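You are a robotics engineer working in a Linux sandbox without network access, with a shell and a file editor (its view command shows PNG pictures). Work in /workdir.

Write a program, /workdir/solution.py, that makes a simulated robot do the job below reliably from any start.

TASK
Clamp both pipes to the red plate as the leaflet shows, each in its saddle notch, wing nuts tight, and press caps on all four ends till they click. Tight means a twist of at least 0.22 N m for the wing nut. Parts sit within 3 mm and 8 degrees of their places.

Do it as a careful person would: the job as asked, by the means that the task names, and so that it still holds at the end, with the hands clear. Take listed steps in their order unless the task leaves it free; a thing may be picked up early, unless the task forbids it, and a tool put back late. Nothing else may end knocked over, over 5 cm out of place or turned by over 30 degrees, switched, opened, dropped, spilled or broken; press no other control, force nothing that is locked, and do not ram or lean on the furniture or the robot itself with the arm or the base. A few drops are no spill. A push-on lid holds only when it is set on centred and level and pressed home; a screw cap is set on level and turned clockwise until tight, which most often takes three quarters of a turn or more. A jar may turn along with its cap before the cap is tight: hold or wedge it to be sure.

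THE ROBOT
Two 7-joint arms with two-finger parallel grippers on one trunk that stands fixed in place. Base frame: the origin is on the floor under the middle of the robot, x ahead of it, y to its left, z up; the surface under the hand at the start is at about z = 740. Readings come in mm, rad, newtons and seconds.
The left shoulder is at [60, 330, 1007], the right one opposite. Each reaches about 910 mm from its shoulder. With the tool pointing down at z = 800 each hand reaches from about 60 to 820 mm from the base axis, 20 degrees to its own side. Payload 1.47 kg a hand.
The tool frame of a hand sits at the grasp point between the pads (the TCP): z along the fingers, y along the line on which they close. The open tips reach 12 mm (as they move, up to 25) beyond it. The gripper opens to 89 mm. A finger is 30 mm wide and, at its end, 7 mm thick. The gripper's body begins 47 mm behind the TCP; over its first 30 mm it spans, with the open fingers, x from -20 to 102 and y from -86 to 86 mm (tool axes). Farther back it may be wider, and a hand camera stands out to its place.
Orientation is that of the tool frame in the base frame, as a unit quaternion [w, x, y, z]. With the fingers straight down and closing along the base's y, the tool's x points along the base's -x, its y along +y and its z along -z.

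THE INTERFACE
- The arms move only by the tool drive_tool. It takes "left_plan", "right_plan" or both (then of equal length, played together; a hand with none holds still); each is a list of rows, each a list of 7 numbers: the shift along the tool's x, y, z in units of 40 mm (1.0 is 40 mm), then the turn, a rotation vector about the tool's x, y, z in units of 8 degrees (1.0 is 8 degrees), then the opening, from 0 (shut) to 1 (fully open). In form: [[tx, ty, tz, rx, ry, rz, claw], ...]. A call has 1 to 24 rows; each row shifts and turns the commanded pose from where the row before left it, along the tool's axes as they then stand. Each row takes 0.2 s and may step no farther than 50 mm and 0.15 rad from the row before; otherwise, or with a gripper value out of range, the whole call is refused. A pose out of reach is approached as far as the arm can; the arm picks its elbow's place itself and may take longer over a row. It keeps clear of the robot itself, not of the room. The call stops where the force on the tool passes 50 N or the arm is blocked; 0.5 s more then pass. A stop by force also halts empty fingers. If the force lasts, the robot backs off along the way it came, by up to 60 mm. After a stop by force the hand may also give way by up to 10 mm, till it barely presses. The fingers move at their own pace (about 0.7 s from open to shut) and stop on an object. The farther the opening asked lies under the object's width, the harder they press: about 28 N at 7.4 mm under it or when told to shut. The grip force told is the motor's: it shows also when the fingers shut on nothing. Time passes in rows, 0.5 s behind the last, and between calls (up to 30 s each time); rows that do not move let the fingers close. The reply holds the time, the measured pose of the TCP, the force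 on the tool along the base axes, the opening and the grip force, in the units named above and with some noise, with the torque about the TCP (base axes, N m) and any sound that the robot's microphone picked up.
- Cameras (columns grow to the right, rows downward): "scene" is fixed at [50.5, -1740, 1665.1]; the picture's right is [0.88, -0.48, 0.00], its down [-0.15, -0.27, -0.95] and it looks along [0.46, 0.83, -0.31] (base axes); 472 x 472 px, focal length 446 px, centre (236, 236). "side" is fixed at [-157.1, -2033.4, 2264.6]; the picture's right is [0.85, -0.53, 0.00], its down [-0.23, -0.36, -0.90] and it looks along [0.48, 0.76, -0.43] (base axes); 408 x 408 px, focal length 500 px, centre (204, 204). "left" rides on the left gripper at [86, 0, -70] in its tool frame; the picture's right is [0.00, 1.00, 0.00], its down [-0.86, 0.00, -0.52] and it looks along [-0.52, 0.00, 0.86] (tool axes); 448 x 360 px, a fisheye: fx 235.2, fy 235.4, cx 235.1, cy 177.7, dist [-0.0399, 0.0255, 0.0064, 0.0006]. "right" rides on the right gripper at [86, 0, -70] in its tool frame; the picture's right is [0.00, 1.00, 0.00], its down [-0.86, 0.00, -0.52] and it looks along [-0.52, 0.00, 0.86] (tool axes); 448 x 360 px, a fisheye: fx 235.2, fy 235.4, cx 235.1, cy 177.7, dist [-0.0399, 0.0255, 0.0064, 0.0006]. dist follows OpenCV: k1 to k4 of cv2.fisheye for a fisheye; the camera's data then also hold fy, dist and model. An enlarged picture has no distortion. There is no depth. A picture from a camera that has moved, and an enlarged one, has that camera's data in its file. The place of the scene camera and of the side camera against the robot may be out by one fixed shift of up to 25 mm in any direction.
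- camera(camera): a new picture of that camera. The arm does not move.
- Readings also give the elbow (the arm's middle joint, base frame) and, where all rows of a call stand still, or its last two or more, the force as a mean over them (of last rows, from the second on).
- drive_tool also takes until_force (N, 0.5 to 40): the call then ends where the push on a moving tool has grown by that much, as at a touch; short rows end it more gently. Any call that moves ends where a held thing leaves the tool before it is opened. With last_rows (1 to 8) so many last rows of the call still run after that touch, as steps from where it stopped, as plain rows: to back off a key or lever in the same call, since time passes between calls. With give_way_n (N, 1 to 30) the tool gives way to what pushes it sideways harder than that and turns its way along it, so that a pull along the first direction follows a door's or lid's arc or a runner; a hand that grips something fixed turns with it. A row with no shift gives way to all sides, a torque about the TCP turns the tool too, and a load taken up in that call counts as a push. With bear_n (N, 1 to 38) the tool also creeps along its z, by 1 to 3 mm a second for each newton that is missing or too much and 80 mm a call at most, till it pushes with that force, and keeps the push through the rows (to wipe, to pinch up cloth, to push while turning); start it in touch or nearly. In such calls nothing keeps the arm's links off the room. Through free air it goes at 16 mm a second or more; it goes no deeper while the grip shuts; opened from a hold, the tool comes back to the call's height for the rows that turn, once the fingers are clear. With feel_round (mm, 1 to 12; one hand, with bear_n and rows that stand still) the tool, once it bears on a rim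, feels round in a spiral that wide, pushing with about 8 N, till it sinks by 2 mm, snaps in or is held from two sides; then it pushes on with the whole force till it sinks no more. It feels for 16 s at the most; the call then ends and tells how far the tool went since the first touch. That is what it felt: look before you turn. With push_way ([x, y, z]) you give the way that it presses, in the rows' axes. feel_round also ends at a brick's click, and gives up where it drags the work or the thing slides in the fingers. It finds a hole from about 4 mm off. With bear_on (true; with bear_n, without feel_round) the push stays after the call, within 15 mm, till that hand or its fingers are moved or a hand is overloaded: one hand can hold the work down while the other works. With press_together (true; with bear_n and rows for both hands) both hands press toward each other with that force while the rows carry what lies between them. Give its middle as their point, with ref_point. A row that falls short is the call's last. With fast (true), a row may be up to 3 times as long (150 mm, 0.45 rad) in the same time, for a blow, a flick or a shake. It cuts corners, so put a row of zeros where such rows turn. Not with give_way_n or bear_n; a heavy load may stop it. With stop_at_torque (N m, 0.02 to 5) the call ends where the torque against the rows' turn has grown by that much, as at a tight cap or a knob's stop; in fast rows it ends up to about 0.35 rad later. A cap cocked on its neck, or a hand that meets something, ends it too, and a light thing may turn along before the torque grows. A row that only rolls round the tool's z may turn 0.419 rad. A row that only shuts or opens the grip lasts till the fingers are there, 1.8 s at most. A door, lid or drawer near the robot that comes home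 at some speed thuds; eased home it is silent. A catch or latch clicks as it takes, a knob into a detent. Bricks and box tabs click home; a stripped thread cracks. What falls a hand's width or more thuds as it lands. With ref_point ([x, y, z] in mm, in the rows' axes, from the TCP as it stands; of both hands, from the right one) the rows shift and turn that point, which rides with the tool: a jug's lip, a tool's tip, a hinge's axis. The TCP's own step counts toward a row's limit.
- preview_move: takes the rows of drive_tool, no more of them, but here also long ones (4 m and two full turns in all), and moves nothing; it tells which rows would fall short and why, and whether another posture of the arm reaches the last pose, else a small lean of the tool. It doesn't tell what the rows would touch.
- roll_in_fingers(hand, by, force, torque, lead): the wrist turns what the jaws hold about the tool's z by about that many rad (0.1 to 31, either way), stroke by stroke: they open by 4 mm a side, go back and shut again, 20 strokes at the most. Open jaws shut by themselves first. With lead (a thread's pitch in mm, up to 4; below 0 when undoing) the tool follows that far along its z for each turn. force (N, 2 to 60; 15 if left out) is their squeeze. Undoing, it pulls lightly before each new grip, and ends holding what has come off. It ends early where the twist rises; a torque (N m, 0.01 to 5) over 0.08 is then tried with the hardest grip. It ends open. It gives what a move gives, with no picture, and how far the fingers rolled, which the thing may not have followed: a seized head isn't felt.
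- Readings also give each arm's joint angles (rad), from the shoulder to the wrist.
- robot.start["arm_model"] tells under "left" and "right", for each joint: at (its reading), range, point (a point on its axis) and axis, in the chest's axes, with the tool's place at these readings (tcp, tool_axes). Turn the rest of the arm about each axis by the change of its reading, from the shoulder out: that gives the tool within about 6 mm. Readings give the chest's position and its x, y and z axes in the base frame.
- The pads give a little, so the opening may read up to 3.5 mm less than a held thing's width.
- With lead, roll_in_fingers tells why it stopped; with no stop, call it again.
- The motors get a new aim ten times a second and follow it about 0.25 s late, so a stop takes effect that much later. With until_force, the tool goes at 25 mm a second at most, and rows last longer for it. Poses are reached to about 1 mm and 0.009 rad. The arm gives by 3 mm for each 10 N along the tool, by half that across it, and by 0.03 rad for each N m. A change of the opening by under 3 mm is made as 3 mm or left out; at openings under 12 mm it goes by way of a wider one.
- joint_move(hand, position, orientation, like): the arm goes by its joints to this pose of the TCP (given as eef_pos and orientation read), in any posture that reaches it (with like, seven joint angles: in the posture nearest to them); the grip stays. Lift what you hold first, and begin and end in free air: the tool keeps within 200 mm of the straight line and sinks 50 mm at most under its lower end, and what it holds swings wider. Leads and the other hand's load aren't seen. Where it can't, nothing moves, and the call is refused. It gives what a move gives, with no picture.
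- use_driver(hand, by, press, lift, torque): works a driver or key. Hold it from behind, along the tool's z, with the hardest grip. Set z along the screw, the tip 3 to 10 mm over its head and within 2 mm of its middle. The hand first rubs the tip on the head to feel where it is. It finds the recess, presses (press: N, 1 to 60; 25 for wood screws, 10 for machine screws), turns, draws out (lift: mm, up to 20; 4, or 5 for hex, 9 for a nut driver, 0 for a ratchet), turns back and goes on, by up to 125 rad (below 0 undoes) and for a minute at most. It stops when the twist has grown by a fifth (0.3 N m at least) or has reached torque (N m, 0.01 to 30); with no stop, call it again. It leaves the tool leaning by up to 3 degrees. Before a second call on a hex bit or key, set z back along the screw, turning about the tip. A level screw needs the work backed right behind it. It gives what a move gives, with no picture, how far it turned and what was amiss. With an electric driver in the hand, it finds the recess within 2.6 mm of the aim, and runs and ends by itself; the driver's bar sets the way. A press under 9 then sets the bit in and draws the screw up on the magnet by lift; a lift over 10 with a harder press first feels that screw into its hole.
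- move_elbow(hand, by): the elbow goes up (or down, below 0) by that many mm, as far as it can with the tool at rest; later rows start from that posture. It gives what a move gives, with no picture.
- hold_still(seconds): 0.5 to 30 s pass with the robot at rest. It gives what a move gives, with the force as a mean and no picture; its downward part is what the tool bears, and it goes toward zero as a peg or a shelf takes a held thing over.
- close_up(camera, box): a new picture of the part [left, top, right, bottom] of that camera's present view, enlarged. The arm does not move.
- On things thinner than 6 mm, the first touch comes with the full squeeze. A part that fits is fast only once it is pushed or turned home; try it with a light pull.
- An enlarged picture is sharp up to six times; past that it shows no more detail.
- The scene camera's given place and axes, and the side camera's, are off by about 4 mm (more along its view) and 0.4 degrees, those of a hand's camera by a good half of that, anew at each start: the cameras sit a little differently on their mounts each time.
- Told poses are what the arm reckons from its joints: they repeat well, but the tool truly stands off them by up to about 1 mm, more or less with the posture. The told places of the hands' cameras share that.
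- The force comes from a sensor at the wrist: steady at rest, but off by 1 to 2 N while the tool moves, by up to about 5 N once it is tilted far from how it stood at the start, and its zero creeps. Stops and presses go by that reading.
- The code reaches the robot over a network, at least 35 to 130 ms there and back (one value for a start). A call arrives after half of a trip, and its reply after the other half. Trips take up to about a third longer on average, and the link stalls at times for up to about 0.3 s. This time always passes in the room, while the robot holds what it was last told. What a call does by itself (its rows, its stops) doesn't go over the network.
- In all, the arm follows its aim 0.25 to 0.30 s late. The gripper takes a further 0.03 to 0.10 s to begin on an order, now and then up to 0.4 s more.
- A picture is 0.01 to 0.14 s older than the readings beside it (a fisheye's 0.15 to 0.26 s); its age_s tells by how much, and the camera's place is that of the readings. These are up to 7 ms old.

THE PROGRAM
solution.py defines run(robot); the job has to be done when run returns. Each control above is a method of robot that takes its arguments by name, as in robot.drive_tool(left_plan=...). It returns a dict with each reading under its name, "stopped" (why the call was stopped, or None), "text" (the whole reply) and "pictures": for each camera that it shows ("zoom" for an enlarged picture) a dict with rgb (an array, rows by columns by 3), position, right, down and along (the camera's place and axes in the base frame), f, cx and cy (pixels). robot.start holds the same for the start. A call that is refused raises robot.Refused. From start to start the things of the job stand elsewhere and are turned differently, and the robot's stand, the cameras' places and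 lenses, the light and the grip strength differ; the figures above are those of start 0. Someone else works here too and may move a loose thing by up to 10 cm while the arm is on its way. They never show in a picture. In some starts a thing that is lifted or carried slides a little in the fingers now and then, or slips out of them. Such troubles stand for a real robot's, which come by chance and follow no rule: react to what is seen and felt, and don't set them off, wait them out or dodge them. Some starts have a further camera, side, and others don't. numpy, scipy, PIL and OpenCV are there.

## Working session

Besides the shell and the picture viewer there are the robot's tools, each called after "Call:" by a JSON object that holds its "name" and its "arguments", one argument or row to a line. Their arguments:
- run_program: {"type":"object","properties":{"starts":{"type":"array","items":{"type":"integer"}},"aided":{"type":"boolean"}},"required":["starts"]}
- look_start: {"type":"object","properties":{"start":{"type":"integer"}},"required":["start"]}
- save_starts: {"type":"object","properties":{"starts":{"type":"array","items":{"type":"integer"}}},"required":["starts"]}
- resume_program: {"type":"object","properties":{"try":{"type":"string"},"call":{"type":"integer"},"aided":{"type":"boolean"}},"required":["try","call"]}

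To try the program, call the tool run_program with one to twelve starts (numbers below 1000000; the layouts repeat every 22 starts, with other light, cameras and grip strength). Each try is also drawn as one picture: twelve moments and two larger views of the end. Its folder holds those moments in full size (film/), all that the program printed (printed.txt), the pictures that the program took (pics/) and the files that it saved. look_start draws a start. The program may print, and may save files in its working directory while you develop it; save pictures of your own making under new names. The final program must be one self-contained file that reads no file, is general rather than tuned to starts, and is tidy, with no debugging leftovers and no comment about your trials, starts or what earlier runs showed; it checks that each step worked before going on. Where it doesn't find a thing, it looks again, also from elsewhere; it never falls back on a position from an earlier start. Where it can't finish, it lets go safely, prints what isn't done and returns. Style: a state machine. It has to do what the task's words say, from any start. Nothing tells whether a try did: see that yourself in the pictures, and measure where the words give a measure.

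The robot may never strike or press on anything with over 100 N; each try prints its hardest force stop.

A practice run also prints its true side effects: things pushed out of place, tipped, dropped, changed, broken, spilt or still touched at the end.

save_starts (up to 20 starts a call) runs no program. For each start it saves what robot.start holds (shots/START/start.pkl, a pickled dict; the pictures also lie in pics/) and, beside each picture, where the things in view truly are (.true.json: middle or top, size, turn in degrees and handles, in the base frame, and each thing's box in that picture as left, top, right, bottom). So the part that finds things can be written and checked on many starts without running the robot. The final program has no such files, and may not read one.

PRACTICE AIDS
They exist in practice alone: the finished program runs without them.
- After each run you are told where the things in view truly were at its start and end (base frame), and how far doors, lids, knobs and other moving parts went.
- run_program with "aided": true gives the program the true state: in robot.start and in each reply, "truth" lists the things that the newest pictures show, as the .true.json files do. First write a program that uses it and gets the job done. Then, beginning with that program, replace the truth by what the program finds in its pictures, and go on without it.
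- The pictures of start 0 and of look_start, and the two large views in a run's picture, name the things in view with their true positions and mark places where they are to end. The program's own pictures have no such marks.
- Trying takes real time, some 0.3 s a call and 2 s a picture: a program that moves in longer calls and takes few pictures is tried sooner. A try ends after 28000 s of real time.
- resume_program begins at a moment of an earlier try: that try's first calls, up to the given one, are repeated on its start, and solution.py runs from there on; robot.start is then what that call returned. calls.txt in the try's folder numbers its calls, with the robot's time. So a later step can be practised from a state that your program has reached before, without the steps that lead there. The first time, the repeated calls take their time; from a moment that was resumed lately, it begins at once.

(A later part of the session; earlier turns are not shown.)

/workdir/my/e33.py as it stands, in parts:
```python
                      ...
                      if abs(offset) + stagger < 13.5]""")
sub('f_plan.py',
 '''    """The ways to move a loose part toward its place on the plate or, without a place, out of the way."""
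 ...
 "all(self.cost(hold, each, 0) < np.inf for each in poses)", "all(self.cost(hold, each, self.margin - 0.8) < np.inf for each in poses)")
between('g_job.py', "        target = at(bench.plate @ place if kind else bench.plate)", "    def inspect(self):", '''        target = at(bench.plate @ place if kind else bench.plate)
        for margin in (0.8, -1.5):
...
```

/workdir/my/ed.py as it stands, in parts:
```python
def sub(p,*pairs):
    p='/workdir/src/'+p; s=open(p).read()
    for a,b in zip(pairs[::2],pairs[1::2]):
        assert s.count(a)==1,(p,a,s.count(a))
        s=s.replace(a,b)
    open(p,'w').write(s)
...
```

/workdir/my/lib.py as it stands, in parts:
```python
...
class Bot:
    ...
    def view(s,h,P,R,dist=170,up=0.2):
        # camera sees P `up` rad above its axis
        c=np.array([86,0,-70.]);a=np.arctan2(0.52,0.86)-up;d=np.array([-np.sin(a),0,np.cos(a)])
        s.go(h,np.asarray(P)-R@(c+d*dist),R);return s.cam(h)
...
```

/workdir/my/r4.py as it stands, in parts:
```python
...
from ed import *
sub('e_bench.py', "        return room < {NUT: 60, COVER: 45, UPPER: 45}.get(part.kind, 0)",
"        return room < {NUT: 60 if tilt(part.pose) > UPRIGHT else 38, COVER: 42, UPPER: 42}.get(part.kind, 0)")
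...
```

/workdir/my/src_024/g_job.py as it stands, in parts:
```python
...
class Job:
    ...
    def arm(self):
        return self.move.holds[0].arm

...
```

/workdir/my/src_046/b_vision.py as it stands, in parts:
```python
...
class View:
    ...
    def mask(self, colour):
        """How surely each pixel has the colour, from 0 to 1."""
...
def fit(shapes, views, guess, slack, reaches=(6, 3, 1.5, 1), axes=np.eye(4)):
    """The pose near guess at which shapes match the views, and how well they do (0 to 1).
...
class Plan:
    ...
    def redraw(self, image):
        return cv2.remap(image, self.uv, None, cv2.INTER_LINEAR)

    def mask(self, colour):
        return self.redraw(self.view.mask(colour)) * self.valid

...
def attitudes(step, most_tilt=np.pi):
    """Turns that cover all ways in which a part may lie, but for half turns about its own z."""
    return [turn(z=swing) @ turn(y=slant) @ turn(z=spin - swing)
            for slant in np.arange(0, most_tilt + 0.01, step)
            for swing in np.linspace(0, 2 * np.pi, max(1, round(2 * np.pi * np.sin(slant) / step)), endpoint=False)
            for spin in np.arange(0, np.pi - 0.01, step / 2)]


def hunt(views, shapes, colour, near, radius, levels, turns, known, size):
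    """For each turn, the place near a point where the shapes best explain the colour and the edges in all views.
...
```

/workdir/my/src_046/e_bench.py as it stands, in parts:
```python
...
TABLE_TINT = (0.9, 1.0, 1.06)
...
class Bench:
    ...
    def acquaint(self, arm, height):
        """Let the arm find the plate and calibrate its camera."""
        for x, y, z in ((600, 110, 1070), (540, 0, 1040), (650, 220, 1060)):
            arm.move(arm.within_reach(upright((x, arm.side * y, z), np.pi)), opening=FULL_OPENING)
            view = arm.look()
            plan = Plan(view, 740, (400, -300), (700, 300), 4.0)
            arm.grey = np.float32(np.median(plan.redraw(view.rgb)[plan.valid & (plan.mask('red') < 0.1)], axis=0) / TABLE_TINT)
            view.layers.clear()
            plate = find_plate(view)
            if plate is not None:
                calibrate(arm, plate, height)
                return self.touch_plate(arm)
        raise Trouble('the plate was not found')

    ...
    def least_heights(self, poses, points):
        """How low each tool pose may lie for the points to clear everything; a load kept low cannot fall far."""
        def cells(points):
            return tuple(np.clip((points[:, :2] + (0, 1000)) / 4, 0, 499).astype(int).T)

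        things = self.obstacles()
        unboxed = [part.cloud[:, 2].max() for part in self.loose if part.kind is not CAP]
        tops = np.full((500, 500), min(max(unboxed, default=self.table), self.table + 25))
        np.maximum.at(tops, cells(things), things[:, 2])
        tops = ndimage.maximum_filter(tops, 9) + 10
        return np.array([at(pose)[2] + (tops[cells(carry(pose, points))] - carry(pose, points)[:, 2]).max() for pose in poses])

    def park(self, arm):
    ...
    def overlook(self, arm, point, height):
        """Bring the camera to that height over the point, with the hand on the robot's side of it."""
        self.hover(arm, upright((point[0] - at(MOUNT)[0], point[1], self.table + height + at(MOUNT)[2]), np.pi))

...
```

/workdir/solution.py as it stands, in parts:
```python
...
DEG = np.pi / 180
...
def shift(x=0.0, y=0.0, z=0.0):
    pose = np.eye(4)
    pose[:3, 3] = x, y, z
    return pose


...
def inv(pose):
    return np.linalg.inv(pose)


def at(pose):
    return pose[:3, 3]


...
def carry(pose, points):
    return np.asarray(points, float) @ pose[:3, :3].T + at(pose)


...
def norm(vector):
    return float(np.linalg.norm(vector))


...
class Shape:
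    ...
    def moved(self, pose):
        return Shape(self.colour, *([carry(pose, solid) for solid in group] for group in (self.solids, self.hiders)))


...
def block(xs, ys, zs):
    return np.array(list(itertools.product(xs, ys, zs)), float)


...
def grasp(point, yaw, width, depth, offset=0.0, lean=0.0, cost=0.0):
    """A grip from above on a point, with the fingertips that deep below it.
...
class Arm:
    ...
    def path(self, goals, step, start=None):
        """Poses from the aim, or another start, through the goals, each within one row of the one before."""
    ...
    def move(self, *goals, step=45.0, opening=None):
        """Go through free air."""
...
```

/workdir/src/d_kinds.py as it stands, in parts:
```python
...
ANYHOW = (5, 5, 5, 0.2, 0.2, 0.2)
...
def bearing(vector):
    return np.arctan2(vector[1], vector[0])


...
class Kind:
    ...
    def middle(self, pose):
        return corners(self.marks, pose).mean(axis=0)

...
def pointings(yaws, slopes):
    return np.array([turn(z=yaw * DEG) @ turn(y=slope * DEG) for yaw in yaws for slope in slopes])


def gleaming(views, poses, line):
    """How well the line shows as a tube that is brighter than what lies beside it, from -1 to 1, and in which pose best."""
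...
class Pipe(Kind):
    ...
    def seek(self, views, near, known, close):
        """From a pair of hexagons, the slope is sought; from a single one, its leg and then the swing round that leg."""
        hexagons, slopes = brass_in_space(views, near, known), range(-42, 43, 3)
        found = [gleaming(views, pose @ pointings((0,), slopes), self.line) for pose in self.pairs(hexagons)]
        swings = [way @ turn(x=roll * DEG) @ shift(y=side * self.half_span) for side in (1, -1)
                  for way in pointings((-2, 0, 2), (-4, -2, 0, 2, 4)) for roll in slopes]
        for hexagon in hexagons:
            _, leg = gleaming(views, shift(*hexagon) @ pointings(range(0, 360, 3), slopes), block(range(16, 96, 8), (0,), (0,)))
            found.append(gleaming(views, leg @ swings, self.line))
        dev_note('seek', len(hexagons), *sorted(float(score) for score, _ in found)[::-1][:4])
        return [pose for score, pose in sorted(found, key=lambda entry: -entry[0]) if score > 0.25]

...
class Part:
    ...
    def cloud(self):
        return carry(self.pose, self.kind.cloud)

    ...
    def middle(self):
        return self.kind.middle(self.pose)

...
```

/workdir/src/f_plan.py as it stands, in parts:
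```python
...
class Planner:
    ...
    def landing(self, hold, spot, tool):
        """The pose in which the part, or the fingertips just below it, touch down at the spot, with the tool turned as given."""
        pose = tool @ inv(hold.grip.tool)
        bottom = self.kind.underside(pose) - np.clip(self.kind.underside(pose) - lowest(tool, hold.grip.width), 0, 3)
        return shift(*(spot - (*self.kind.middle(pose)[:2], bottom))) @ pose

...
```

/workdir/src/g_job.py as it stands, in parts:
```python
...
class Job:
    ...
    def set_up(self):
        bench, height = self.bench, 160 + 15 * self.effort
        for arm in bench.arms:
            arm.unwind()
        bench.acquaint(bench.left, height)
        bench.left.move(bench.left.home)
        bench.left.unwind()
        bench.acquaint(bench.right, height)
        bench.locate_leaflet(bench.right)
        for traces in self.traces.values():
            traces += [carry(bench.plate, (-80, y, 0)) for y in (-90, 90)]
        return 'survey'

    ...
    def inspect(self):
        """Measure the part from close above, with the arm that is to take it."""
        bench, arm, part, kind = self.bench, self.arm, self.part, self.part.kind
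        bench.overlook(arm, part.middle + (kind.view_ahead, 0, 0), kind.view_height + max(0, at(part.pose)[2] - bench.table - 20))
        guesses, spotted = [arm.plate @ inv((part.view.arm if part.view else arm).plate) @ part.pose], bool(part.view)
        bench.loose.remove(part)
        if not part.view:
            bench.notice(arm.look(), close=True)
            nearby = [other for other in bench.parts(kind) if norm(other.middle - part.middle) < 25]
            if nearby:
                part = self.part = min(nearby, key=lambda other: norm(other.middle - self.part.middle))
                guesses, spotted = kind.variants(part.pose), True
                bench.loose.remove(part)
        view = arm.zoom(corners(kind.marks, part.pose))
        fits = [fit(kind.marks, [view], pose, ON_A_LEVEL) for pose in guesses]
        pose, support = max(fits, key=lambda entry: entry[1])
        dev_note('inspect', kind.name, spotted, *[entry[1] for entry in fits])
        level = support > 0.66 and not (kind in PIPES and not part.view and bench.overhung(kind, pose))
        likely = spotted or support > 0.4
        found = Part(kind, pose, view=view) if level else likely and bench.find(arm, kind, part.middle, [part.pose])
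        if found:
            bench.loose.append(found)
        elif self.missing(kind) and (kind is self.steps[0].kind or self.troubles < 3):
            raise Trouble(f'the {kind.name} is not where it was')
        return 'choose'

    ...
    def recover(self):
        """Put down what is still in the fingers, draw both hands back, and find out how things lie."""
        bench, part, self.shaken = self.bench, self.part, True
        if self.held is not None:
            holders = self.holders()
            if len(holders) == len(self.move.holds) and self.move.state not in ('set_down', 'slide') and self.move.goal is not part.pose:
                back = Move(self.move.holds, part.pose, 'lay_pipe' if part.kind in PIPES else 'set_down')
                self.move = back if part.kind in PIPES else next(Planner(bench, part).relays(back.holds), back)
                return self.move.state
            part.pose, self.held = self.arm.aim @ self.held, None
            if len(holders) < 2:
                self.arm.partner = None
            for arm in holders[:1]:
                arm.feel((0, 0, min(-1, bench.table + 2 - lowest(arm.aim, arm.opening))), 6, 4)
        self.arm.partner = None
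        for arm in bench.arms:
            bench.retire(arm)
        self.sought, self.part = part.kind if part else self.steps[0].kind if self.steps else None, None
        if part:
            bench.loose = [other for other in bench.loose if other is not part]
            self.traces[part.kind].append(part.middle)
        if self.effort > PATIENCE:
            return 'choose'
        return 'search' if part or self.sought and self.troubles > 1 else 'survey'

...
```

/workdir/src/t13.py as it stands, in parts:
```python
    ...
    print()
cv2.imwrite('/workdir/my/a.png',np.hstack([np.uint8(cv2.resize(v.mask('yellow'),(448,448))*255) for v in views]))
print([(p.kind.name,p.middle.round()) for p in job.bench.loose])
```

```bash
cd /workdir/src; cat a_head.py | head -60; cat c_arm.py
```

```text
"""Clamp two U-pipes to the red plate and cap their ends.

Lengths are in mm, angles in rad, and poses are 4 x 4 matrices in the base frame.
Parts are spotted by colour in the pictures of the hand cameras and measured by
fitting their outlines. A state machine takes the leaflet's steps in order and
checks each one before it goes on.
"""
import contextlib
import itertools
from collections import namedtuple

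import cv2
import numpy as np
from scipy import fft, ndimage
from scipy.optimize import least_squares
from scipy.spatial import ConvexHull, cKDTree
from scipy.spatial.transform import Rotation

DEG = np.pi / 180


class Trouble(Exception):
    """A step did not go as planned; the message says what was noticed."""


# ---------------------------------------------------------------- poses

def shift(x=0.0, y=0.0, z=0.0):
    pose = np.eye(4)
    pose[:3, 3] = x, y, z
    return pose


def turn(x=0.0, y=0.0, z=0.0):
    pose = np.eye(4)
    pose[:3, :3] = Rotation.from_rotvec([x, y, z]).as_matrix()
    return pose


def inv(pose):
    return np.linalg.inv(pose)


def at(pose):
    return pose[:3, 3]


def rotvec(pose):
    return Rotation.from_matrix(pose[:3, :3]).as_rotvec()


def carry(pose, points):
    return np.asarray(points, float) @ pose[:3, :3].T + at(pose)


def nudge(pose, by):
    """The pose shifted by by[:3] and turned about its own origin by by[3:], in the outer axes."""
    return shift(*(at(pose) + by[:3])) @ turn(*by[3:]) @ shift(*-at(pose)) @ pose




# ---------------------------------------------------------------- an arm

class Arm:
    """One arm with its gripper and camera; aim is the pose that it was last sent to."""

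    def __init__(self, robot, name):
        self.robot, self.name = robot, name
        self.side = 1 if name == 'left' else -1
        self.shoulder = np.array([60.0, self.side * 330.0])
        self.home = upright((380, self.side * 430, 1000), np.pi)
        self.reply = robot.start
        self.aim = self.measured()
        self.claw = 1.0
        self.mount = MOUNT
        self.grey = np.full(3, 110, np.float32)
        self.lens = View(robot.start['pictures'][name], self)
        self.plate = None
        self.parked = False
        self.snapped = False    # whether a snap has been heard
        self.partner = None     # the other arm, while it holds the same part and follows every move

    def reading(self, what):
        return np.asarray(self.reply[f'{self.name}_{what}'], float)

    @property
    def opening(self):
        return float(self.reading('width'))

    @property
    def table(self):
        return at(self.plate)[2] - PLATE_HEIGHT

    def measured(self):
        pose = shift(*self.reading('eef_pos'))
        pose[:3, :3] = Rotation.from_quat(np.roll(self.reading('orientation'), -1)).as_matrix()
        return pose

    def posture(self, pose):
        """The tool's lean (a level rotation vector) and its yaw, unwrapped round the wrist's middle."""
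        axis = np.cross([0, 0, -1], pose[:3, 2])
        lean = axis / max(norm(axis), 1e-9) * np.arccos(np.clip(-pose[2, 2], -1, 1))
        middle = self.easy_yaw(carry(pose, (0, 0, -250)))
        return lean, middle + wrap(heading(turn(*-lean) @ pose) - middle)

    def easy_yaw(self, point):
        """The yaw at which the wrist is in the middle of its travel."""
        x, y = point[:2] - self.shoulder
        return np.pi + np.arctan2(y, x)

    def twist(self, pose):
        return self.posture(pose)[1] - self.easy_yaw(carry(pose, (0, 0, -250)))

    def strain(self, pose):
        """How near the pose lies to the limits of the arm's reach and the wrist's travel; 1 is at a limit."""
        wrist = carry(pose, (0, 0, -250))
        reach = norm(wrist - (*self.shoulder, 1007))
        return max((reach - 595) / 100, (330 - reach) / 100, (abs(self.twist(pose)) / DEG - 90) / 60, 0)

    def within_reach(self, pose):
        """The pose, drawn toward the shoulder as far as it takes."""
        while self.strain(pose) > 0.8 and norm(at(pose)[:2] - self.shoulder) > 450:
            pose = shift(*0.01 * (self.shoulder - at(pose)[:2])) @ pose
        return pose

    def figures(self, pose):
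        return np.r_[at(pose), np.hstack(self.posture(pose))]

    def between(self, start, goal, count):
        """So many poses that lead evenly from start to goal, the way round that the wrist can go."""
        return [shift(*q[:3]) @ turn(*q[3:6]) @ turn(z=q[6]) @ DOWN
                for q in np.linspace(self.figures(start), self.figures(goal), count + 1)[1:]]

    def path(self, goals, step, start=None):
        """Poses from the aim, or another start, through the goals, each within one row of the one before."""
        poses = [self.aim if start is None else start]
        for goal in goals:
            way = self.figures(goal) - self.figures(poses[-1])
            swing = (norm(way[3:6]) + abs(way[6])) / (0.05 if self.partner else 0.14)
            poses += self.between(poses[-1], goal, int(max(norm(way[:3]) / step, swing)) + 1)
        return poses

    def rows(self, poses):
        steps = [inv(a) @ b for a, b in zip(poses, poses[1:])]
        return [[*map(float, at(step) / 40), *map(float, rotvec(step) / (8 * DEG)), self.claw] for step in steps]

    def follow(self, poses, **options):
        """Drive along poses that begin at the aim. Returns whether it got through without a stop."""
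        paths = {self: poses}
        if self.partner:
            paths[self.partner] = [pose @ inv(self.aim) @ self.partner.aim for pose in poses]
        for first in range(0, len(poses) - 1, 24):
            legs = {arm: path[first:first + 25] for arm, path in paths.items()}
            reply = self.robot.drive_tool(**{f'{arm.name}_plan': arm.rows(leg) for arm, leg in legs.items()}, **options)
            for arm, leg in legs.items():
                arm.reply, arm.parked = reply, False
                arm.aim = arm.measured() if reply['stopped'] else leg[-1]
            self.snapped |= any(sound in str(reply.get('heard')) for sound in ('snap', 'click'))
            if reply['stopped']:
                return False
        return True

    def move(self, *goals, step=45.0, opening=None):
        """Go through free air."""
        if opening is not None:
            self.claw = min(1.0, opening / FULL_OPENING)
        arms = list(filter(None, (self, self.partner)))
        for way in (goals, goals[-1:]):
            if not self.follow(self.path(way, step) + [goals[-1]] * 2):
                raise Trouble(f'the {self.name} arm was stopped: {self.reply["stopped"]}')
            if all([arm.arrived() for arm in arms]):
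                return
            dev_note('short', at(self.aim) - at(goals[-1]), gap(self.aim, goals[-1])[1] / DEG, self.reading('contact_force'), self.reading('joint angles'))
        raise Trouble(f'the {self.name} arm fell short by {gap(self.aim, goals[-1])[0]:.0f} mm')

    def arrived(self):
        """Whether the tool is at its aim; if not, the aim becomes the pose that it has reached."""
        if gap(self.aim, self.measured())[0] > 2:
            self.rest()
        distance, angle = gap(self.aim, self.measured())
        if distance > 3 or angle > 2 * DEG:
            self.aim = self.measured()
            return False
        return True

    def roll(self, angle, step=0.41, **options):
        """Turn about the tool's z, clockwise as seen from above. Returns whether it got through without a stop."""
        start, count = self.aim, int(abs(angle) / step) + 1
        return self.follow([start @ turn(z=part) for part in np.linspace(0, angle, count + 1)], **options)

    def reaches(self, *goals):
        """Whether the arm could go through the goals from where it stands."""
        reply = self.robot.preview_move(**{f'{self.name}_plan': self.rows([self.aim] + [
            pose for start, goal in zip((self.aim, *goals), goals) for pose in self.between(start, goal, 4)])})
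        dev_note('preview', reply) if 'fall short' in str(reply) else None
        return f'{self.name} hand would fall short' not in reply

    def feel(self, way, force, step=2.0):
        """Move by way until the push grows by force. Returns the part of the way that is left."""
        start, way = self.aim, np.asarray(way, float)
        if self.follow(self.path([shift(*way) @ start], step), until_force=force):
            return 0.0
        gone = (at(self.aim) - at(start)) @ way / norm(way)
        self.aim = shift(*(way * gone / norm(way))) @ start
        return norm(way) - gone

    def press(self, force, **options):
        """Let the tool creep on until it pushes with that force."""
        self.follow([self.aim] * 3, bear_n=force, **options)
        dev_note('press', self.reply['text'].split('chest axes')[1].split('\n')[1:])
        self.aim = self.measured()

    def shove(self, goal, way, force, beyond):
        """Push along way to the goal, or at most so far beyond it, until the force is reached or something snaps.

        The tool keeps to the line through the goal until it touches, and from then on yields to the sides.
        Returns the hardest push, and how far short of the goal it ended.
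        """
        self.rest()
        zero, hardest, self.snapped = self.reading('contact_force'), 0.0, False
        for _ in range(24):
            felt, off = self.reading('contact_force') - zero, at(goal) - at(self.measured())
            push, short = -felt @ way, off @ way
            hardest = max(hardest, push)
            dev_note('shove', -off, felt, self.reply.get('heard', ''))
            if self.snapped or push > force or short < -beyond:
                break
            aside = 0.2 * (felt + push * way) if hardest > 2.5 else 0.7 * (off - short * way)
            step = way * min(4.0, 1 + 0.4 * (force - push)) + aside
            if not self.follow(self.path([shift(*step) @ self.aim], 1.5)):
                break
        self.follow(self.path([shift(*(at(self.measured()) - at(self.aim))) @ self.aim], 8))
        return hardest, short

    def touch_down(self, reach):
        """Go down lightly onto something within reach. Returns the tool's pose there."""
        if not self.feel((0, 0, -reach), 2.5, 1):
            raise Trouble(f'the {self.name} hand did not touch what it should have')
        self.rest()
        return self.measured()

    def grip(self, opening):
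        """Drive the fingers to the opening, or until they hold something; returns the opening read."""
        self.claw = min(1.0, opening / FULL_OPENING)
        self.follow([self.aim] * 2)
        return self.opening

    def rest(self, seconds=0.5):
        self.reply = self.robot.hold_still(seconds=seconds)

    def holds(self, width, doubt=0.0):
        """Whether the fingers press on something that wide."""
        return self.reading('grasp_force') > 6 and max(1.5, width - 4 - doubt) < self.opening < width + 2.5 + doubt

    def unwind(self):
        """Go home by the joints, into a posture from which the whole table is reached."""
        self.reply = self.robot.joint_move(hand=self.name, position=at(self.home).tolist(), orientation=[0, 1, 0, 0],
                                           like=[0, -0.34, 0, 2.35, 0, 1.14, 0])
        self.aim, self.parked = self.measured(), True

    def look(self):
        return self.noted(self.robot.camera(camera=self.name)['pictures'][self.name])

    def zoom(self, points, margin=8.0):
        """An enlarged picture of the points and so many mm around them."""
        seen = carry(inv(self.aim @ self.mount), points)
        uv = self.lens.pixels(seen)
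        half = max(np.ptp(uv, axis=0).max() / 2 + margin * self.lens.focal[0] / norm(seen.mean(axis=0)), 38)
        middle = np.clip((uv.min(axis=0) + uv.max(axis=0)) / 2, 0, self.lens.size)
        box = np.r_[np.maximum(middle - half, 0), np.minimum(middle + half, self.lens.size)]
        return self.noted(self.robot.close_up(camera=self.name, box=[int(v) for v in box])['pictures']['zoom'])

    def noted(self, picture):
        """A picture tells the tool's pose finely, so the aim is drawn toward it."""
        view = View(picture, self)
        self.aim = nudge(self.aim, 0.5 * np.r_[at(view.tool) - at(self.aim), rotvec(view.tool @ inv(self.aim))])
        return view
```

```bash
cd /workdir/src; sed -n 40,160p d_kinds.py; sed -n 205,232p d_kinds.py; grep -n "def largest" -A8 b_vision.py
```

```text
class Kind:
    """What a kind of part looks like, how it comes to rest and where it can be gripped."""

    name = ''
    shapes = []
    colour = ''
    area = 0.0
    rests = [(np.eye(4), np.pi)]    # poses on a level surface, each with the turn after which it looks the same
    pinches = []                    # lines along which the fingers can close on it: middle, direction, width
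    least_score = 0.6
    spacing = 25.0                  # the least distance between two such parts
    rack_height, least_wood = 0.0, 1.0          # how high it lies on the rack, and how much wood then shows round it
    view_height, view_ahead = 170.0, 25.0       # where the camera goes for a close look

    def __init__(self):
        self.cloud = wireframe([solid for shape in self.shapes for solid in shape.solids])
        self.marks = self.shapes                # the shapes whose outline is sharp against the table
        self.telling = corners(self.shapes)     # what has to show for the part to be spotted

    @property
    def radius(self):
        return np.linalg.norm(corners(self.marks) - self.middle(np.eye(4)), axis=1).max()

    def middle(self, pose):
        return corners(self.marks, pose).mean(axis=0)

    def underside(self, pose):
        return corners(self.shapes, pose)[:, 2].min()

    def ground(self, view, point):
        """The point of the plate, the rack or the table on which a thing seen at the point would lie."""
        plate = view.arm.plate
        wood = sample(view.mask('yellow'), view.project(point + np.r_[ring(22), ring(30)])).mean() > self.least_wood
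        on_plate = over_plate(plate, along_sight(view, point, at(plate)[2]), -2)
        level, half = at(plate)[2] if on_plate else view.arm.table + self.rack_height * wood, self.middle(self.rests[0][0])[2]
        return along_sight(view, point, level + half) - (0, 0, half)

    def spot(self, plan):
        """Rough poses of such parts in the plan, each with a score."""
        found = []
        for middle in patches(plan, plan.mask(self.colour), self.area):
            ground = self.ground(plan.view, middle)
            found.append(max((recognise(plan.view, self.colour, ground, 14, self.shapes, raised(rest, ground[2]),
                                        np.arange(0, period, 10 * DEG)) for rest, period in self.rests),
                             key=lambda entry: entry[0]))
        return [(score, pose) for score, pose in found if score > self.least_score]

    def variants(self, pose):
        """The poses that a part spotted in that pose may really have."""
        return [pose]

    def seek(self, views, near, known, close):
        """Likely poses of such a part that lies anyhow near the point, best first."""
        if close:
            found = hunt(views, self.shapes, self.colour, near, 12, near[2] + np.arange(-12, 13, 4), attitudes(22.5 * DEG), known, 64)
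        else:
            found = hunt(views, self.shapes, self.colour, near, 115, views[0].arm.table + np.arange(4, 85, 8), attitudes(36 * DEG), known, 100)
        dev_note('seek', *[score for score, _ in found[:3]])
        return [self.righted(pose) for score, pose in found if score > 0.45]

    def measure(self, views, guess):
        """The exact pose of a part that lies anyhow, and how well it matches the views."""
        middle = shift(*self.middle(np.eye(4)))
        pose, support = fit([shape.moved(inv(middle)) for shape in self.marks], views, guess @ middle, ANYHOW, (5, 3, 1.5, 1))
        return self.righted(pose @ inv(middle)), support

    def right_colour(self, view, pose):
        """Whether a part in that pose shows its own colour; as a rule its outline tells that already."""
        return True

    def righted(self, pose):
        """The same pose, told with the z axis as high as the part's symmetry allows."""
        return pose

    def settled(self, pose):
        """Roughly the pose that the part takes when it is let go while touching a level."""
        pose = self.righted(pose)
        if tilt(pose) > UPRIGHT:
            return pose
        return shift(*at(pose)[:2], self.underside(pose) - self.underside(np.eye(4))) @ turn(z=heading(pose))

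    def seats(self, place):
        """The poses in which the part can be set on its place."""
        return [place, place @ turn(z=np.pi)]

    def sits(self, pose, place, leeway=(3, 3, 4)):
        """Whether a part in that pose is in the place."""
        off = inv(place) @ pose
        angle = tilt(off) if self is NUT else norm(rotvec(off))
        return (np.abs(at(off)) < leeway).all() and min(angle, np.pi - angle) < 6 * DEG

    def drags(self, pose):
        """Ways to set the shut fingertips on the part's top, to draw it over the table."""
        cloud = carry(pose, self.cloud)
        top = cloud[cloud[:, 2] > cloud[:, 2].max() - 0.5]
        middle = top.mean(axis=0)
        grips = [grasp(point, quarters * np.pi / 2, 0, 0, offset, cost=6 + quarters % 2 + abs(offset) / 4 + norm(point - middle) / 10)
                 for point in distinct(sorted(top, key=lambda point: norm(point - middle)), lambda a, b: norm(a - b) < 15)
                 for quarters in (2, 0, 1, 3) for offset in (7, -7, 11, -11)]
        return [grip._replace(tool=inv(pose) @ grip.tool) for grip in grips]

    def clasps(self, pose):
        """Further grips, from several sides, for a part that lies askew or hemmed in."""
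        grips = []
        for (point, direction, width), side in itertools.product(self.pinches, (1, -1)):
            across, point = side * pose[:3, :3] @ unit(direction), carry(pose, point)
            slope = np.arcsin(np.clip(across[2], -1, 1))
            if abs(slope) < 42 * DEG:
                hand = upright(point, bearing(across) - np.pi / 2) @ turn(x=-slope)
                for lean, offset, depth in itertools.product((0, 25, 45, -18), (0, -7, 7, -11, 11), (7, 3)):
                    tool = hand @ turn(y=lean * DEG) @ shift(-offset, 0, depth - tip_reach(width))
                    short = max(0.0, self.underside(pose) + 0.6 - lowest(tool, width)) / -tool[2, 2]
                    if depth - short > (1 if depth > 5 else 2.9):
                        cost = 2 + abs(slope) / (12 * DEG) + abs(lean) / 15 + abs(offset) / 4 + (7 - depth + short) / 2
                        grips.append(Grip(inv(pose) @ tool @ shift(z=-short), width, cost))
        return grips


class Saddle(Kind):
    colour = 'green'
    area = 2500.0
    def grips(self, pose):
        """Standing, it is taken by the tips or flats of its wings; lying flat, across its outline."""
        if tilt(pose) < UPRIGHT:
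            return [grasp((0, 0, 15), yaw, 38.6, 11) for yaw in (0, np.pi)] + self.flats(7.3)
        if abs(pose[2, 1]) > 0.15 or abs(pose[2, 2]) > 0.6:
            return []
        outline, tips = self.shapes[0].corners * (0, 1, 1), self.underside(pose) + 1
        grips = [grasp((*carry(pose, (0, 0, 10))[:2], tips), bearing(pose[:3, 2]) + flip, 20, 0, offset, cost=3 + abs(offset) / 5)
                 for flip in (np.pi / 2, -np.pi / 2) for offset in (0, -9, 9)]
        for skew in np.array([0, 12, -12, 24, -24, 55, -55, 72, -72]) * DEG:
            across, along = np.array([0, np.cos(skew), np.sin(skew)]), np.array([0, -np.sin(skew), np.cos(skew)])
            a, b = outline[np.argsort(outline @ across)[[0, -1]]]
            stagger = abs((b - a) @ along) / 2
            middle = (*carry(pose, (a + b) / 2)[:2], tips)
            grips += [grasp(middle, bearing(pose[:3, :3] @ along) + flip, (b - a) @ across, 0, offset, lean * DEG,
                            cost=abs(offset + 5) / 5 + stagger + lean / 3)
                      for flip, offset, lean in itertools.product((np.pi, 0), (-5, -10, 3, 7, 11), (0, 7))
                      if abs(offset) + stagger < 13.5]
        return [grip._replace(tool=inv(pose) @ grip.tool) for grip in grips]

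    def drags(self, pose):
        return super().drags(pose) if tilt(pose) > UPRIGHT else []

    def flats(self, depth):
        return [grasp((0, 0, 20), yaw, 4.4, depth, cost=6) for yaw in (np.pi / 2, -np.pi / 2)]

    def seats(self, place):
        return [raised(place, STUD_TOP - STACK_TOP) @ turn(z=yaw * DEG) for yaw in range(0, 360, 45)]
245:    def largest(self, mask):
246-        """The points of the mask's largest patch."""
247-        labels, count = ndimage.label(mask)
248-        return self.points[labels == 1 + np.bincount(labels.ravel(), minlength=2)[1:].argmax()]
249-
250-
251-def stamp(view, shapes, pose, middle, cell, size):
252-    """How the shapes in that pose show in a plan of the view, so many cells wide, round the point middle."""
253-    inside = np.zeros((size, size), np.uint8)
```

```bash
cd /workdir/src; python3 - <<'E'
import sys; sys.path.insert(0,'/workdir/my')
from ed import *
sub('b_vision.py','''        labels, count = ndimage.label(mask)
        return self.points[labels == 1''','''        labels, _ = ndimage.label(mask)
        return self.points[labels == 1''')
sub('d_kinds.py','''        level, half = at(plate)[2] if on_plate else view.arm.table + self.rack_height * wood, self.middle(self.rests[0][0])[2]
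''','''        level = at(plate)[2] if on_plate else view.arm.table + self.rack_height * wood
        half = self.middle(self.rests[0][0])[2]
''')
sub('d_kinds.py','''            found = hunt(views, self.shapes, self.colour, near, 12, near[2] + np.arange(-12, 13, 4), attitudes(22.5 * DEG), known, 64)
        else:
            found = hunt(views, self.shapes, self.colour, near, 115, views[0].arm.table + np.arange(4, 85, 8), attitudes(36 * DEG), known, 100)
''','''            reach, levels, pitch, size = 12, near[2] + np.arange(-12, 13, 4), 22.5 * DEG, 64
        else:
            reach, levels, pitch, size = 115, views[0].arm.table + np.arange(4, 85, 8), 36 * DEG, 100
        found = hunt(views, self.shapes, self.colour, near, reach, levels, attitudes(pitch), known, size)
''')
sub('d_kinds.py','''        pose, support = fit([shape.moved(inv(middle)) for shape in self.marks], views, guess @ middle, ANYHOW, (5, 3, 1.5, 1))
''','''        marks = [shape.moved(inv(middle)) for shape in self.marks]
        pose, support = fit(marks, views, guess @ middle, ANYHOW, (5, 3, 1.5, 1))
''')
sub('d_kinds.py','''        grips = [grasp(point, quarters * np.pi / 2, 0, 0, offset, cost=6 + quarters % 2 + abs(offset) / 4 + norm(point - middle) / 10)
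''','''        grips = [grasp(point, quarters * np.pi / 2, 0, 0, offset,
                       cost=6 + quarters % 2 + abs(offset) / 4 + norm(point - middle) / 10)
''')
sub('d_kinds.py','''        grips = [grasp((*carry(pose, (0, 0, 10))[:2], tips), bearing(pose[:3, 2]) + flip, 20, 0, offset, cost=3 + abs(offset) / 5)
''','''        middle = (*carry(pose, (0, 0, 10))[:2], tips)
        grips = [grasp(middle, bearing(pose[:3, 2]) + flip, 20, 0, offset, cost=3 + abs(offset) / 5)
''')
sub('d_kinds.py','''            _, leg = gleaming(views, shift(*hexagon) @ pointings(range(0, 360, 3), slopes), block(range(16, 96, 8), (0,), (0,)))
''','''            ways = shift(*hexagon) @ pointings(range(0, 360, 3), slopes)
            _, leg = gleaming(views, ways, block(range(16, 96, 8), (0,), (0,)))
''')
sub('e_bench.py','''            arm.grey = np.float32(np.median(plan.redraw(view.rgb)[plan.valid & (plan.mask('red') < 0.1)], axis=0) / TABLE_TINT)
''','''            beside_plate = plan.redraw(view.rgb)[plan.valid & (plan.mask('red') < 0.1)]
            arm.grey = np.float32(np.median(beside_plate, axis=0) / TABLE_TINT)
''')
sub('e_bench.py','''        return np.array([at(pose)[2] + (tops[cells(carry(pose, points))] - carry(pose, points)[:, 2]).max() for pose in poses])
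''','''        clouds = [carry(pose, points) for pose in poses]
        return np.array([at(pose)[2] + (tops[cells(cloud)] - cloud[:, 2]).max() for pose, cloud in zip(poses, clouds)])
''')
sub('f_plan.py','''"""The pose in which the part, or the fingertips just below it, touch down at the spot, with the tool turned as given."""''',
'''"""The pose in which the part, or the fingertips below it, touch down at the spot with the tool so turned."""''')
sub('g_job.py','''        bench.overlook(arm, part.middle + (kind.view_ahead, 0, 0), kind.view_height + max(0, at(part.pose)[2] - bench.table - 20))
''','''        height = kind.view_height + max(0, at(part.pose)[2] - bench.table - 20)
        bench.overlook(arm, part.middle + (kind.view_ahead, 0, 0), height)
''')
sub('g_job.py','''            if len(holders) == len(self.move.holds) and self.move.state not in ('set_down', 'slide') and self.move.goal is not part.pose:
''','''            on_its_way = self.move.state not in ('set_down', 'slide') and self.move.goal is not part.pose
            if on_its_way and len(holders) == len(self.move.holds):
''')
sub('g_job.py',"traces += [carry(bench.plate, (-80, y, 0)) for y in (-90, 90)]","traces.extend(carry(bench.plate, (-80, y, 0)) for y in (-90, 90))")
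E
grep -n "^def hunt" -A6 b_vision.py; cd ..; bash my/mk.sh; awk 'length>125{print FNR": "$0}' solution.py; wc -l solution.py; cp solution.py my/solution_049.py; rm -rf my/src_049; cp -r src my/src_049
```

```text
295:def hunt(views, shapes, colour, near, radius, levels, turns, known, size):
296-    """For each turn, the place near a point where the shapes best explain the colour and the edges in all views.
297-
298-    Edges on the known points do not count. Returns scores and poses, best first.
299-    """
300-    middle = corners(shapes).mean(axis=0)
301-    half = radius + 1.15 * np.linalg.norm(corners(shapes) - middle, axis=1).max()
2356 solution.py
```

Call:
{"name": "run_program", "arguments": {
  "starts": [232,233,234,235,236,237,238,239,240,241,242,243]
}}

```text
start 232: the program ran to its end; ended at 1153 s after 743 calls; force stops 1, the hardest at 50 N; side effects: none; picture: runs/049_start232/film.png
truly, at the start (base frame, mm): 
truly, at the end (base frame, mm): clamp half middle [511.0, -85.0, 777.0], turned 90.0 degrees; clamp half middle [510.0, 85.0, 777.0], turned -90.0 degrees; short pipe middle [504.0, 0.0, 784.0], turned -90.0 degrees; long pipe middle [524.0, 0.0, 784.0], turned -90.0 degrees; clamp half middle [510.0, -85.0, 791.0], turned 90.0 degrees; clamp half middle [510.0, 85.0, 791.0], turned 90.0 degrees; cover plate middle [510.0, 85.0, 800.0], turned 90.0 degrees; cover plate middle [510.0, -85.0, 800.0], turned 90.0 degrees; wing nut middle [510.0, 85.0, 812.0], turned 102.0 degrees; wing nut middle [510.0, -85.0, 812.0], turned -173.0 degrees; pipe cap middle [420.0, 105.0, 784.0], turned -90.0 degrees; pipe cap middle [421.0, 65.0, 783.0], turned -90.0 degrees; pipe cap middle [420.0, -65.0, 783.0],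 turned -90.0 degrees; pipe cap middle [421.0, -105.0, 784.0], turned -90.0 degrees; parts board middle [384.0, -283.0, 748.0], turned -79.0 degrees; leaflet middle [870.0, -24.0, 873.0], turned -86.0 degrees
take: the fingers closed to 12 mm and do not hold the wing nut

start 233: the program ran to its end; ended at 1100 s after 716 calls; force stops 0; side effects: none; picture: runs/049_start233/film.png
truly, at the start (base frame, mm): 
truly, at the end (base frame, mm): clamp half middle [510.0, -135.0, 777.0], turned 90.0 degrees; clamp half middle [511.0, 35.0, 777.0], turned -90.0 degrees; short pipe middle [504.0, -50.0, 784.0], turned -90.0 degrees; long pipe middle [524.0, -50.0, 784.0], turned -90.0 degrees; clamp half middle [510.0, -135.0, 791.0], turned 90.0 degrees; clamp half middle [510.0, 35.0, 791.0], turned 90.0 degrees; cover plate middle [511.0, 35.0, 800.0], turned 90.0 degrees; cover plate middle [510.0, -135.0, 800.0], turned 90.0 degrees; wing nut middle [510.0, 35.0, 812.0], turned 115.0 degrees; wing nut middle [510.0, -135.0, 812.0], turned 92.0 degrees; pipe cap middle [420.0, 54.0, 784.0], turned -90.0 degrees; pipe cap middle [421.0, 15.0, 783.0], turned -90.0 degrees; pipe cap middle [420.0, -115.0, 783.0], turned -90.0 degrees; pipe cap middle [421.0, -156.0, 784.0], turned -90.0 degrees; parts board middle [407.0, -313.0, 748.0], turned -72.0 degrees; leaflet middle [867.0, -108.0, 873.0], turned -89.0 degrees

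start 234: the program ran to its end; ended at 1096 s after 719 calls; force stops 0; side effects: none; picture: runs/049_start234/film.png
truly, at the start (base frame, mm): 
truly, at the end (base frame, mm): clamp half middle [561.0, -84.0, 777.0], turned -90.0 degrees; clamp half middle [561.0, 86.0, 777.0], turned -90.0 degrees; short pipe middle [554.0, 0.0, 784.0], turned -90.0 degrees; long pipe middle [574.0, 1.0, 784.0], turned -90.0 degrees; clamp half middle [560.0, -85.0, 791.0], turned 90.0 degrees; clamp half middle [561.0, 85.0, 791.0], turned 90.0 degrees; cover plate middle [561.0, -85.0, 800.0], turned -90.0 degrees; cover plate middle [560.0, 85.0, 800.0], turned 90.0 degrees; wing nut middle [560.0, -85.0, 812.0], turned -174.0 degrees; wing nut middle [560.0, 85.0, 812.0], turned 127.0 degrees; pipe cap middle [470.0, 105.0, 784.0], turned -90.0 degrees; pipe cap middle [471.0, 65.0, 783.0], turned -90.0 degrees; pipe cap middle [471.0, -65.0, 783.0], turned -90.0 degrees; pipe cap middle [471.0, -105.0, 784.0], turned -90.0 degrees; parts board middle [481.0, -236.0, 748.0], turned -75.0 degrees; leaflet middle [890.0, -17.0, 873.0], turned -84.0 degrees

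start 235: the program ran to its end; ended at 1211 s after 746 calls; force stops 0; side effects: none; picture: runs/049_start235/film.png
truly, at the start (base frame, mm): 
truly, at the end (base frame, mm): clamp half middle [560.0, 35.0, 777.0], turned -90.0 degrees; clamp half middle [561.0, -135.0, 777.0], turned -90.0 degrees; short pipe middle [554.0, -50.0, 784.0], turned -90.0 degrees; long pipe middle [574.0, -50.0, 784.0], turned -90.0 degrees; clamp half middle [561.0, 35.0, 791.0], turned 90.0 degrees; clamp half middle [560.0, -135.0, 791.0], turned 90.0 degrees; cover plate middle [560.0, 36.0, 800.0], turned -90.0 degrees; cover plate middle [561.0, -135.0, 800.0], turned -91.0 degrees; wing nut middle [560.0, 35.0, 812.0], turned 124.0 degrees; wing nut middle [560.0, -135.0, 812.0], turned 180.0 degrees; pipe cap middle [471.0, 55.0, 784.0], turned -90.0 degrees; pipe cap middle [471.0, 15.0, 783.0], turned -90.0 degrees; pipe cap middle [470.0, -115.0, 783.0], turned -90.0 degrees; pipe cap middle [470.0, -155.0, 784.0], turned -90.0 degrees; parts board middle [447.0, -315.0, 748.0], turned -90.0 degrees; leaflet middle [843.0, -46.0, 873.0], turned -89.0 degrees

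start 236: the program ran to its end; ended at 1077 s after 720 calls; force stops 0; side effects: none; picture: runs/049_start236/film.png
truly, at the start (base frame, mm): 
truly, at the end (base frame, mm): clamp half middle [511.0, -65.0, 777.0], turned -90.0 degrees; clamp half middle [510.0, -235.0, 777.0], turned 90.0 degrees; short pipe middle [504.0, -150.0, 784.0], turned -90.0 degrees; long pipe middle [524.0, -150.0, 784.0], turned -90.0 degrees; clamp half middle [511.0, -235.0, 791.0], turned -90.0 degrees; clamp half middle [510.0, -65.0, 791.0], turned 90.0 degrees; cover plate middle [510.0, -65.0, 800.0], turned -90.0 degrees; cover plate middle [511.0, -235.0, 800.0], turned 90.0 degrees; wing nut middle [510.0, -65.0, 812.0], turned 178.0 degrees; wing nut middle [510.0, -235.0, 812.0], turned 86.0 degrees; pipe cap middle [420.0, -45.0, 784.0], turned -90.0 degrees; pipe cap middle [420.0, -86.0, 783.0], turned -90.0 degrees; pipe cap middle [421.0, -216.0, 783.0], turned -90.0 degrees; pipe cap middle [421.0, -255.0, 784.0], turned -90.0 degrees; parts board middle [435.0, -495.0, 748.0], turned -99.0 degrees; leaflet middle [852.0, -68.0, 873.0], turned -88.0 degrees

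start 237: the program ran to its end; ended at 1157 s after 764 calls; force stops 0; side effects: none; picture: runs/049_start237/film.png
truly, at the start (base frame, mm): 
truly, at the end (base frame, mm): clamp half middle [560.0, -15.0, 777.0], turned -89.0 degrees; clamp half middle [561.0, -185.0, 777.0], turned -89.0 degrees; short pipe middle [554.0, -100.0, 784.0], turned -89.0 degrees; long pipe middle [574.0, -100.0, 784.0], turned -90.0 degrees; clamp half middle [561.0, -185.0, 791.0], turned -90.0 degrees; clamp half middle [561.0, -15.0, 791.0], turned -90.0 degrees; cover plate middle [560.0, -15.0, 800.0], turned -90.0 degrees; cover plate middle [561.0, -185.0, 800.0], turned 90.0 degrees; wing nut middle [560.0, -15.0, 812.0], turned -177.0 degrees; wing nut middle [560.0, -185.0, 812.0], turned 22.0 degrees; pipe cap middle [471.0, 5.0, 784.0], turned -90.0 degrees; pipe cap middle [469.0, -37.0, 783.0], turned -89.0 degrees; pipe cap middle [471.0, -167.0, 783.0], turned -89.0 degrees; pipe cap middle [471.0, -205.0, 784.0], turned -90.0 degrees; parts board middle [440.0, -402.0, 748.0], turned -87.0 degrees; leaflet middle [923.0, -139.0, 873.0], turned -87.0 degrees

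start 238: the program ran to its end; ended at 1085 s after 725 calls; force stops 0; side effects: none; picture: runs/049_start238/film.png
truly, at the start (base frame, mm): 
truly, at the end (base frame, mm): clamp half middle [510.0, -85.0, 777.0], turned -91.0 degrees; clamp half middle [510.0, 85.0, 777.0], turned 90.0 degrees; short pipe middle [504.0, 0.0, 784.0], turned -90.0 degrees; long pipe middle [524.0, 0.0, 784.0], turned -90.0 degrees; clamp half middle [511.0, -85.0, 791.0], turned 90.0 degrees; clamp half middle [511.0, 85.0, 791.0], turned 90.0 degrees; cover plate middle [511.0, 85.0, 800.0], turned 90.0 degrees; cover plate middle [511.0, -85.0, 800.0], turned 90.0 degrees; wing nut middle [510.0, 85.0, 812.0], turned 125.0 degrees; wing nut middle [510.0, -85.0, 812.0], turned -172.0 degrees; pipe cap middle [421.0, 105.0, 784.0], turned -90.0 degrees; pipe cap middle [421.0, 66.0, 783.0], turned -90.0 degrees; pipe cap middle [420.0, -64.0, 783.0], turned -90.0 degrees; pipe cap middle [420.0, -105.0, 784.0], turned -90.0 degrees; parts board middle [413.0, -302.0, 748.0], turned -82.0 degrees; leaflet middle [849.0, -41.0, 873.0], turned -90.0 degrees

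start 239: the program ran to its end; ended at 1090 s after 709 calls; force stops 0; side effects: none; picture: runs/049_start239/film.png
truly, at the start (base frame, mm): 
truly, at the end (base frame, mm): clamp half middle [510.0, 85.0, 777.0], turned 90.0 degrees; clamp half middle [510.0, -85.0, 777.0], turned -90.0 degrees; short pipe middle [504.0, 0.0, 784.0], turned -90.0 degrees; long pipe middle [524.0, 0.0, 784.0], turned -90.0 degrees; clamp half middle [511.0, -85.0, 791.0], turned 90.0 degrees; clamp half middle [510.0, 85.0, 791.0], turned 90.0 degrees; cover plate middle [510.0, 85.0, 800.0], turned 89.0 degrees; cover plate middle [511.0, -85.0, 800.0], turned 90.0 degrees; wing nut middle [510.0, -85.0, 812.0], turned -5.0 degrees; wing nut middle [510.0, 85.0, 812.0], turned 120.0 degrees; pipe cap middle [421.0, 106.0, 784.0], turned -90.0 degrees; pipe cap middle [421.0, 66.0, 783.0], turned -90.0 degrees; pipe cap middle [420.0, -64.0, 783.0], turned -90.0 degrees; pipe cap middle [420.0, -104.0, 784.0], turned -90.0 degrees; parts board middle [362.0, -302.0, 748.0], turned -88.0 degrees; leaflet middle [807.0, -72.0, 873.0], turned -94.0 degrees

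start 240: the program ran to its end; ended at 1121 s after 702 calls; force stops 0; side effects: none; picture: runs/049_start240/film.png
truly, at the start (base frame, mm): 
truly, at the end (base frame, mm): clamp half middle [561.0, 36.0, 777.0], turned 90.0 degrees; clamp half middle [560.0, -134.0, 777.0], turned -90.0 degrees; short pipe middle [554.0, -49.0, 784.0], turned -90.0 degrees; long pipe middle [574.0, -49.0, 784.0], turned -90.0 degrees; clamp half middle [561.0, -134.0, 791.0], turned -90.0 degrees; clamp half middle [561.0, 36.0, 791.0], turned 90.0 degrees; cover plate middle [560.0, 35.0, 800.0], turned 90.0 degrees; cover plate middle [561.0, -135.0, 800.0], turned 90.0 degrees; wing nut middle [560.0, 35.0, 812.0], turned 120.0 degrees; wing nut middle [560.0, -135.0, 812.0], turned -175.0 degrees; pipe cap middle [471.0, 56.0, 784.0], turned -90.0 degrees; pipe cap middle [470.0, 16.0, 783.0], turned -90.0 degrees; pipe cap middle [470.0, -114.0, 783.0], turned -90.0 degrees; pipe cap middle [470.0, -154.0, 784.0], turned -90.0 degrees; parts board middle [472.0, -321.0, 748.0], turned -72.0 degrees; leaflet middle [915.0, -150.0, 873.0], turned -84.0 degrees
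take: the upper saddle no longer lies as it was seen

start 241: the program ran to its end; ended at 1135 s after 724 calls; force stops 0; side effects: none; picture: runs/049_start241/film.png
truly, at the start (base frame, mm): 
truly, at the end (base frame, mm): clamp half middle [611.0, 36.0, 777.0], turned 90.0 degrees; clamp half middle [609.0, -134.0, 777.0], turned -90.0 degrees; short pipe middle [604.0, -49.0, 784.0], turned -91.0 degrees; long pipe middle [624.0, -49.0, 784.0], turned -90.0 degrees; clamp half middle [611.0, -134.0, 791.0], turned 90.0 degrees; clamp half middle [611.0, 36.0, 791.0], turned 90.0 degrees; cover plate middle [611.0, 36.0, 800.0], turned 90.0 degrees; cover plate middle [611.0, -134.0, 800.0], turned 90.0 degrees; wing nut middle [610.0, 35.0, 812.0], turned 120.0 degrees; wing nut middle [610.0, -135.0, 812.0], turned 175.0 degrees; pipe cap middle [520.0, 55.0, 784.0], turned -90.0 degrees; pipe cap middle [521.0, 17.0, 783.0], turned -91.0 degrees; pipe cap middle [519.0, -113.0, 783.0], turned -91.0 degrees; pipe cap middle [521.0, -155.0, 784.0], turned -90.0 degrees; parts board middle [531.0, -371.0, 748.0], turned -77.0 degrees; leaflet middle [922.0, 16.0, 873.0], turned -82.0 degrees

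start 242: the program ran to its end; ended at 1188 s after 754 calls; force stops 0; side effects: none; picture: runs/049_start242/film.png
truly, at the start (base frame, mm): 
truly, at the end (base frame, mm): clamp half middle [561.0, -85.0, 777.0], turned 90.0 degrees; clamp half middle [561.0, 85.0, 777.0], turned 90.0 degrees; short pipe middle [554.0, 0.0, 784.0], turned -90.0 degrees; long pipe middle [574.0, 0.0, 784.0], turned -90.0 degrees; clamp half middle [561.0, 85.0, 791.0], turned 90.0 degrees; clamp half middle [561.0, -85.0, 791.0], turned 90.0 degrees; cover plate middle [561.0, 85.0, 800.0], turned 90.0 degrees; cover plate middle [561.0, -85.0, 800.0], turned -90.0 degrees; wing nut middle [560.0, -85.0, 812.0], turned -174.0 degrees; wing nut middle [560.0, 85.0, 812.0], turned 124.0 degrees; pipe cap middle [470.0, 105.0, 784.0], turned -90.0 degrees; pipe cap middle [471.0, 66.0, 783.0], turned -90.0 degrees; pipe cap middle [470.0, -64.0, 783.0], turned -90.0 degrees; pipe cap middle [471.0, -105.0, 784.0], turned -90.0 degrees; parts board middle [418.0, -298.0, 748.0], turned -94.0 degrees; leaflet middle [912.0, -13.0, 873.0], turned -87.0 degrees
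start_nut: the right arm was stopped: stopped in row 8 (right hand): the held thing left the tool; the commanded pose is now the measured one

start 243: the program ran to its end; ended at 1084 s after 722 calls; force stops 0; side effects: none; picture: runs/049_start243/film.png
truly, at the start (base frame, mm): 
truly, at the end (base frame, mm): clamp half middle [510.0, -135.0, 777.0], turned -91.0 degrees; clamp half middle [510.0, 35.0, 777.0], turned 90.0 degrees; short pipe middle [504.0, -50.0, 784.0], turned -90.0 degrees; long pipe middle [524.0, -50.0, 784.0], turned -90.0 degrees; clamp half middle [511.0, -135.0, 791.0], turned -90.0 degrees; clamp half middle [511.0, 35.0, 791.0], turned 90.0 degrees; cover plate middle [510.0, 35.0, 800.0], turned 90.0 degrees; cover plate middle [510.0, -135.0, 800.0], turned 90.0 degrees; wing nut middle [510.0, -135.0, 812.0], turned 98.0 degrees; wing nut middle [510.0, 35.0, 812.0], turned -152.0 degrees; pipe cap middle [420.0, 54.0, 784.0], turned -90.0 degrees; pipe cap middle [421.0, 15.0, 783.0], turned -90.0 degrees; pipe cap middle [420.0, -115.0, 783.0], turned -90.0 degrees; pipe cap middle [421.0, -156.0, 784.0], turned -90.0 degrees; parts board middle [507.0, -383.0, 748.0], turned -67.0 degrees; leaflet middle [786.0, 50.0, 873.0], turned -90.0 degrees
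```

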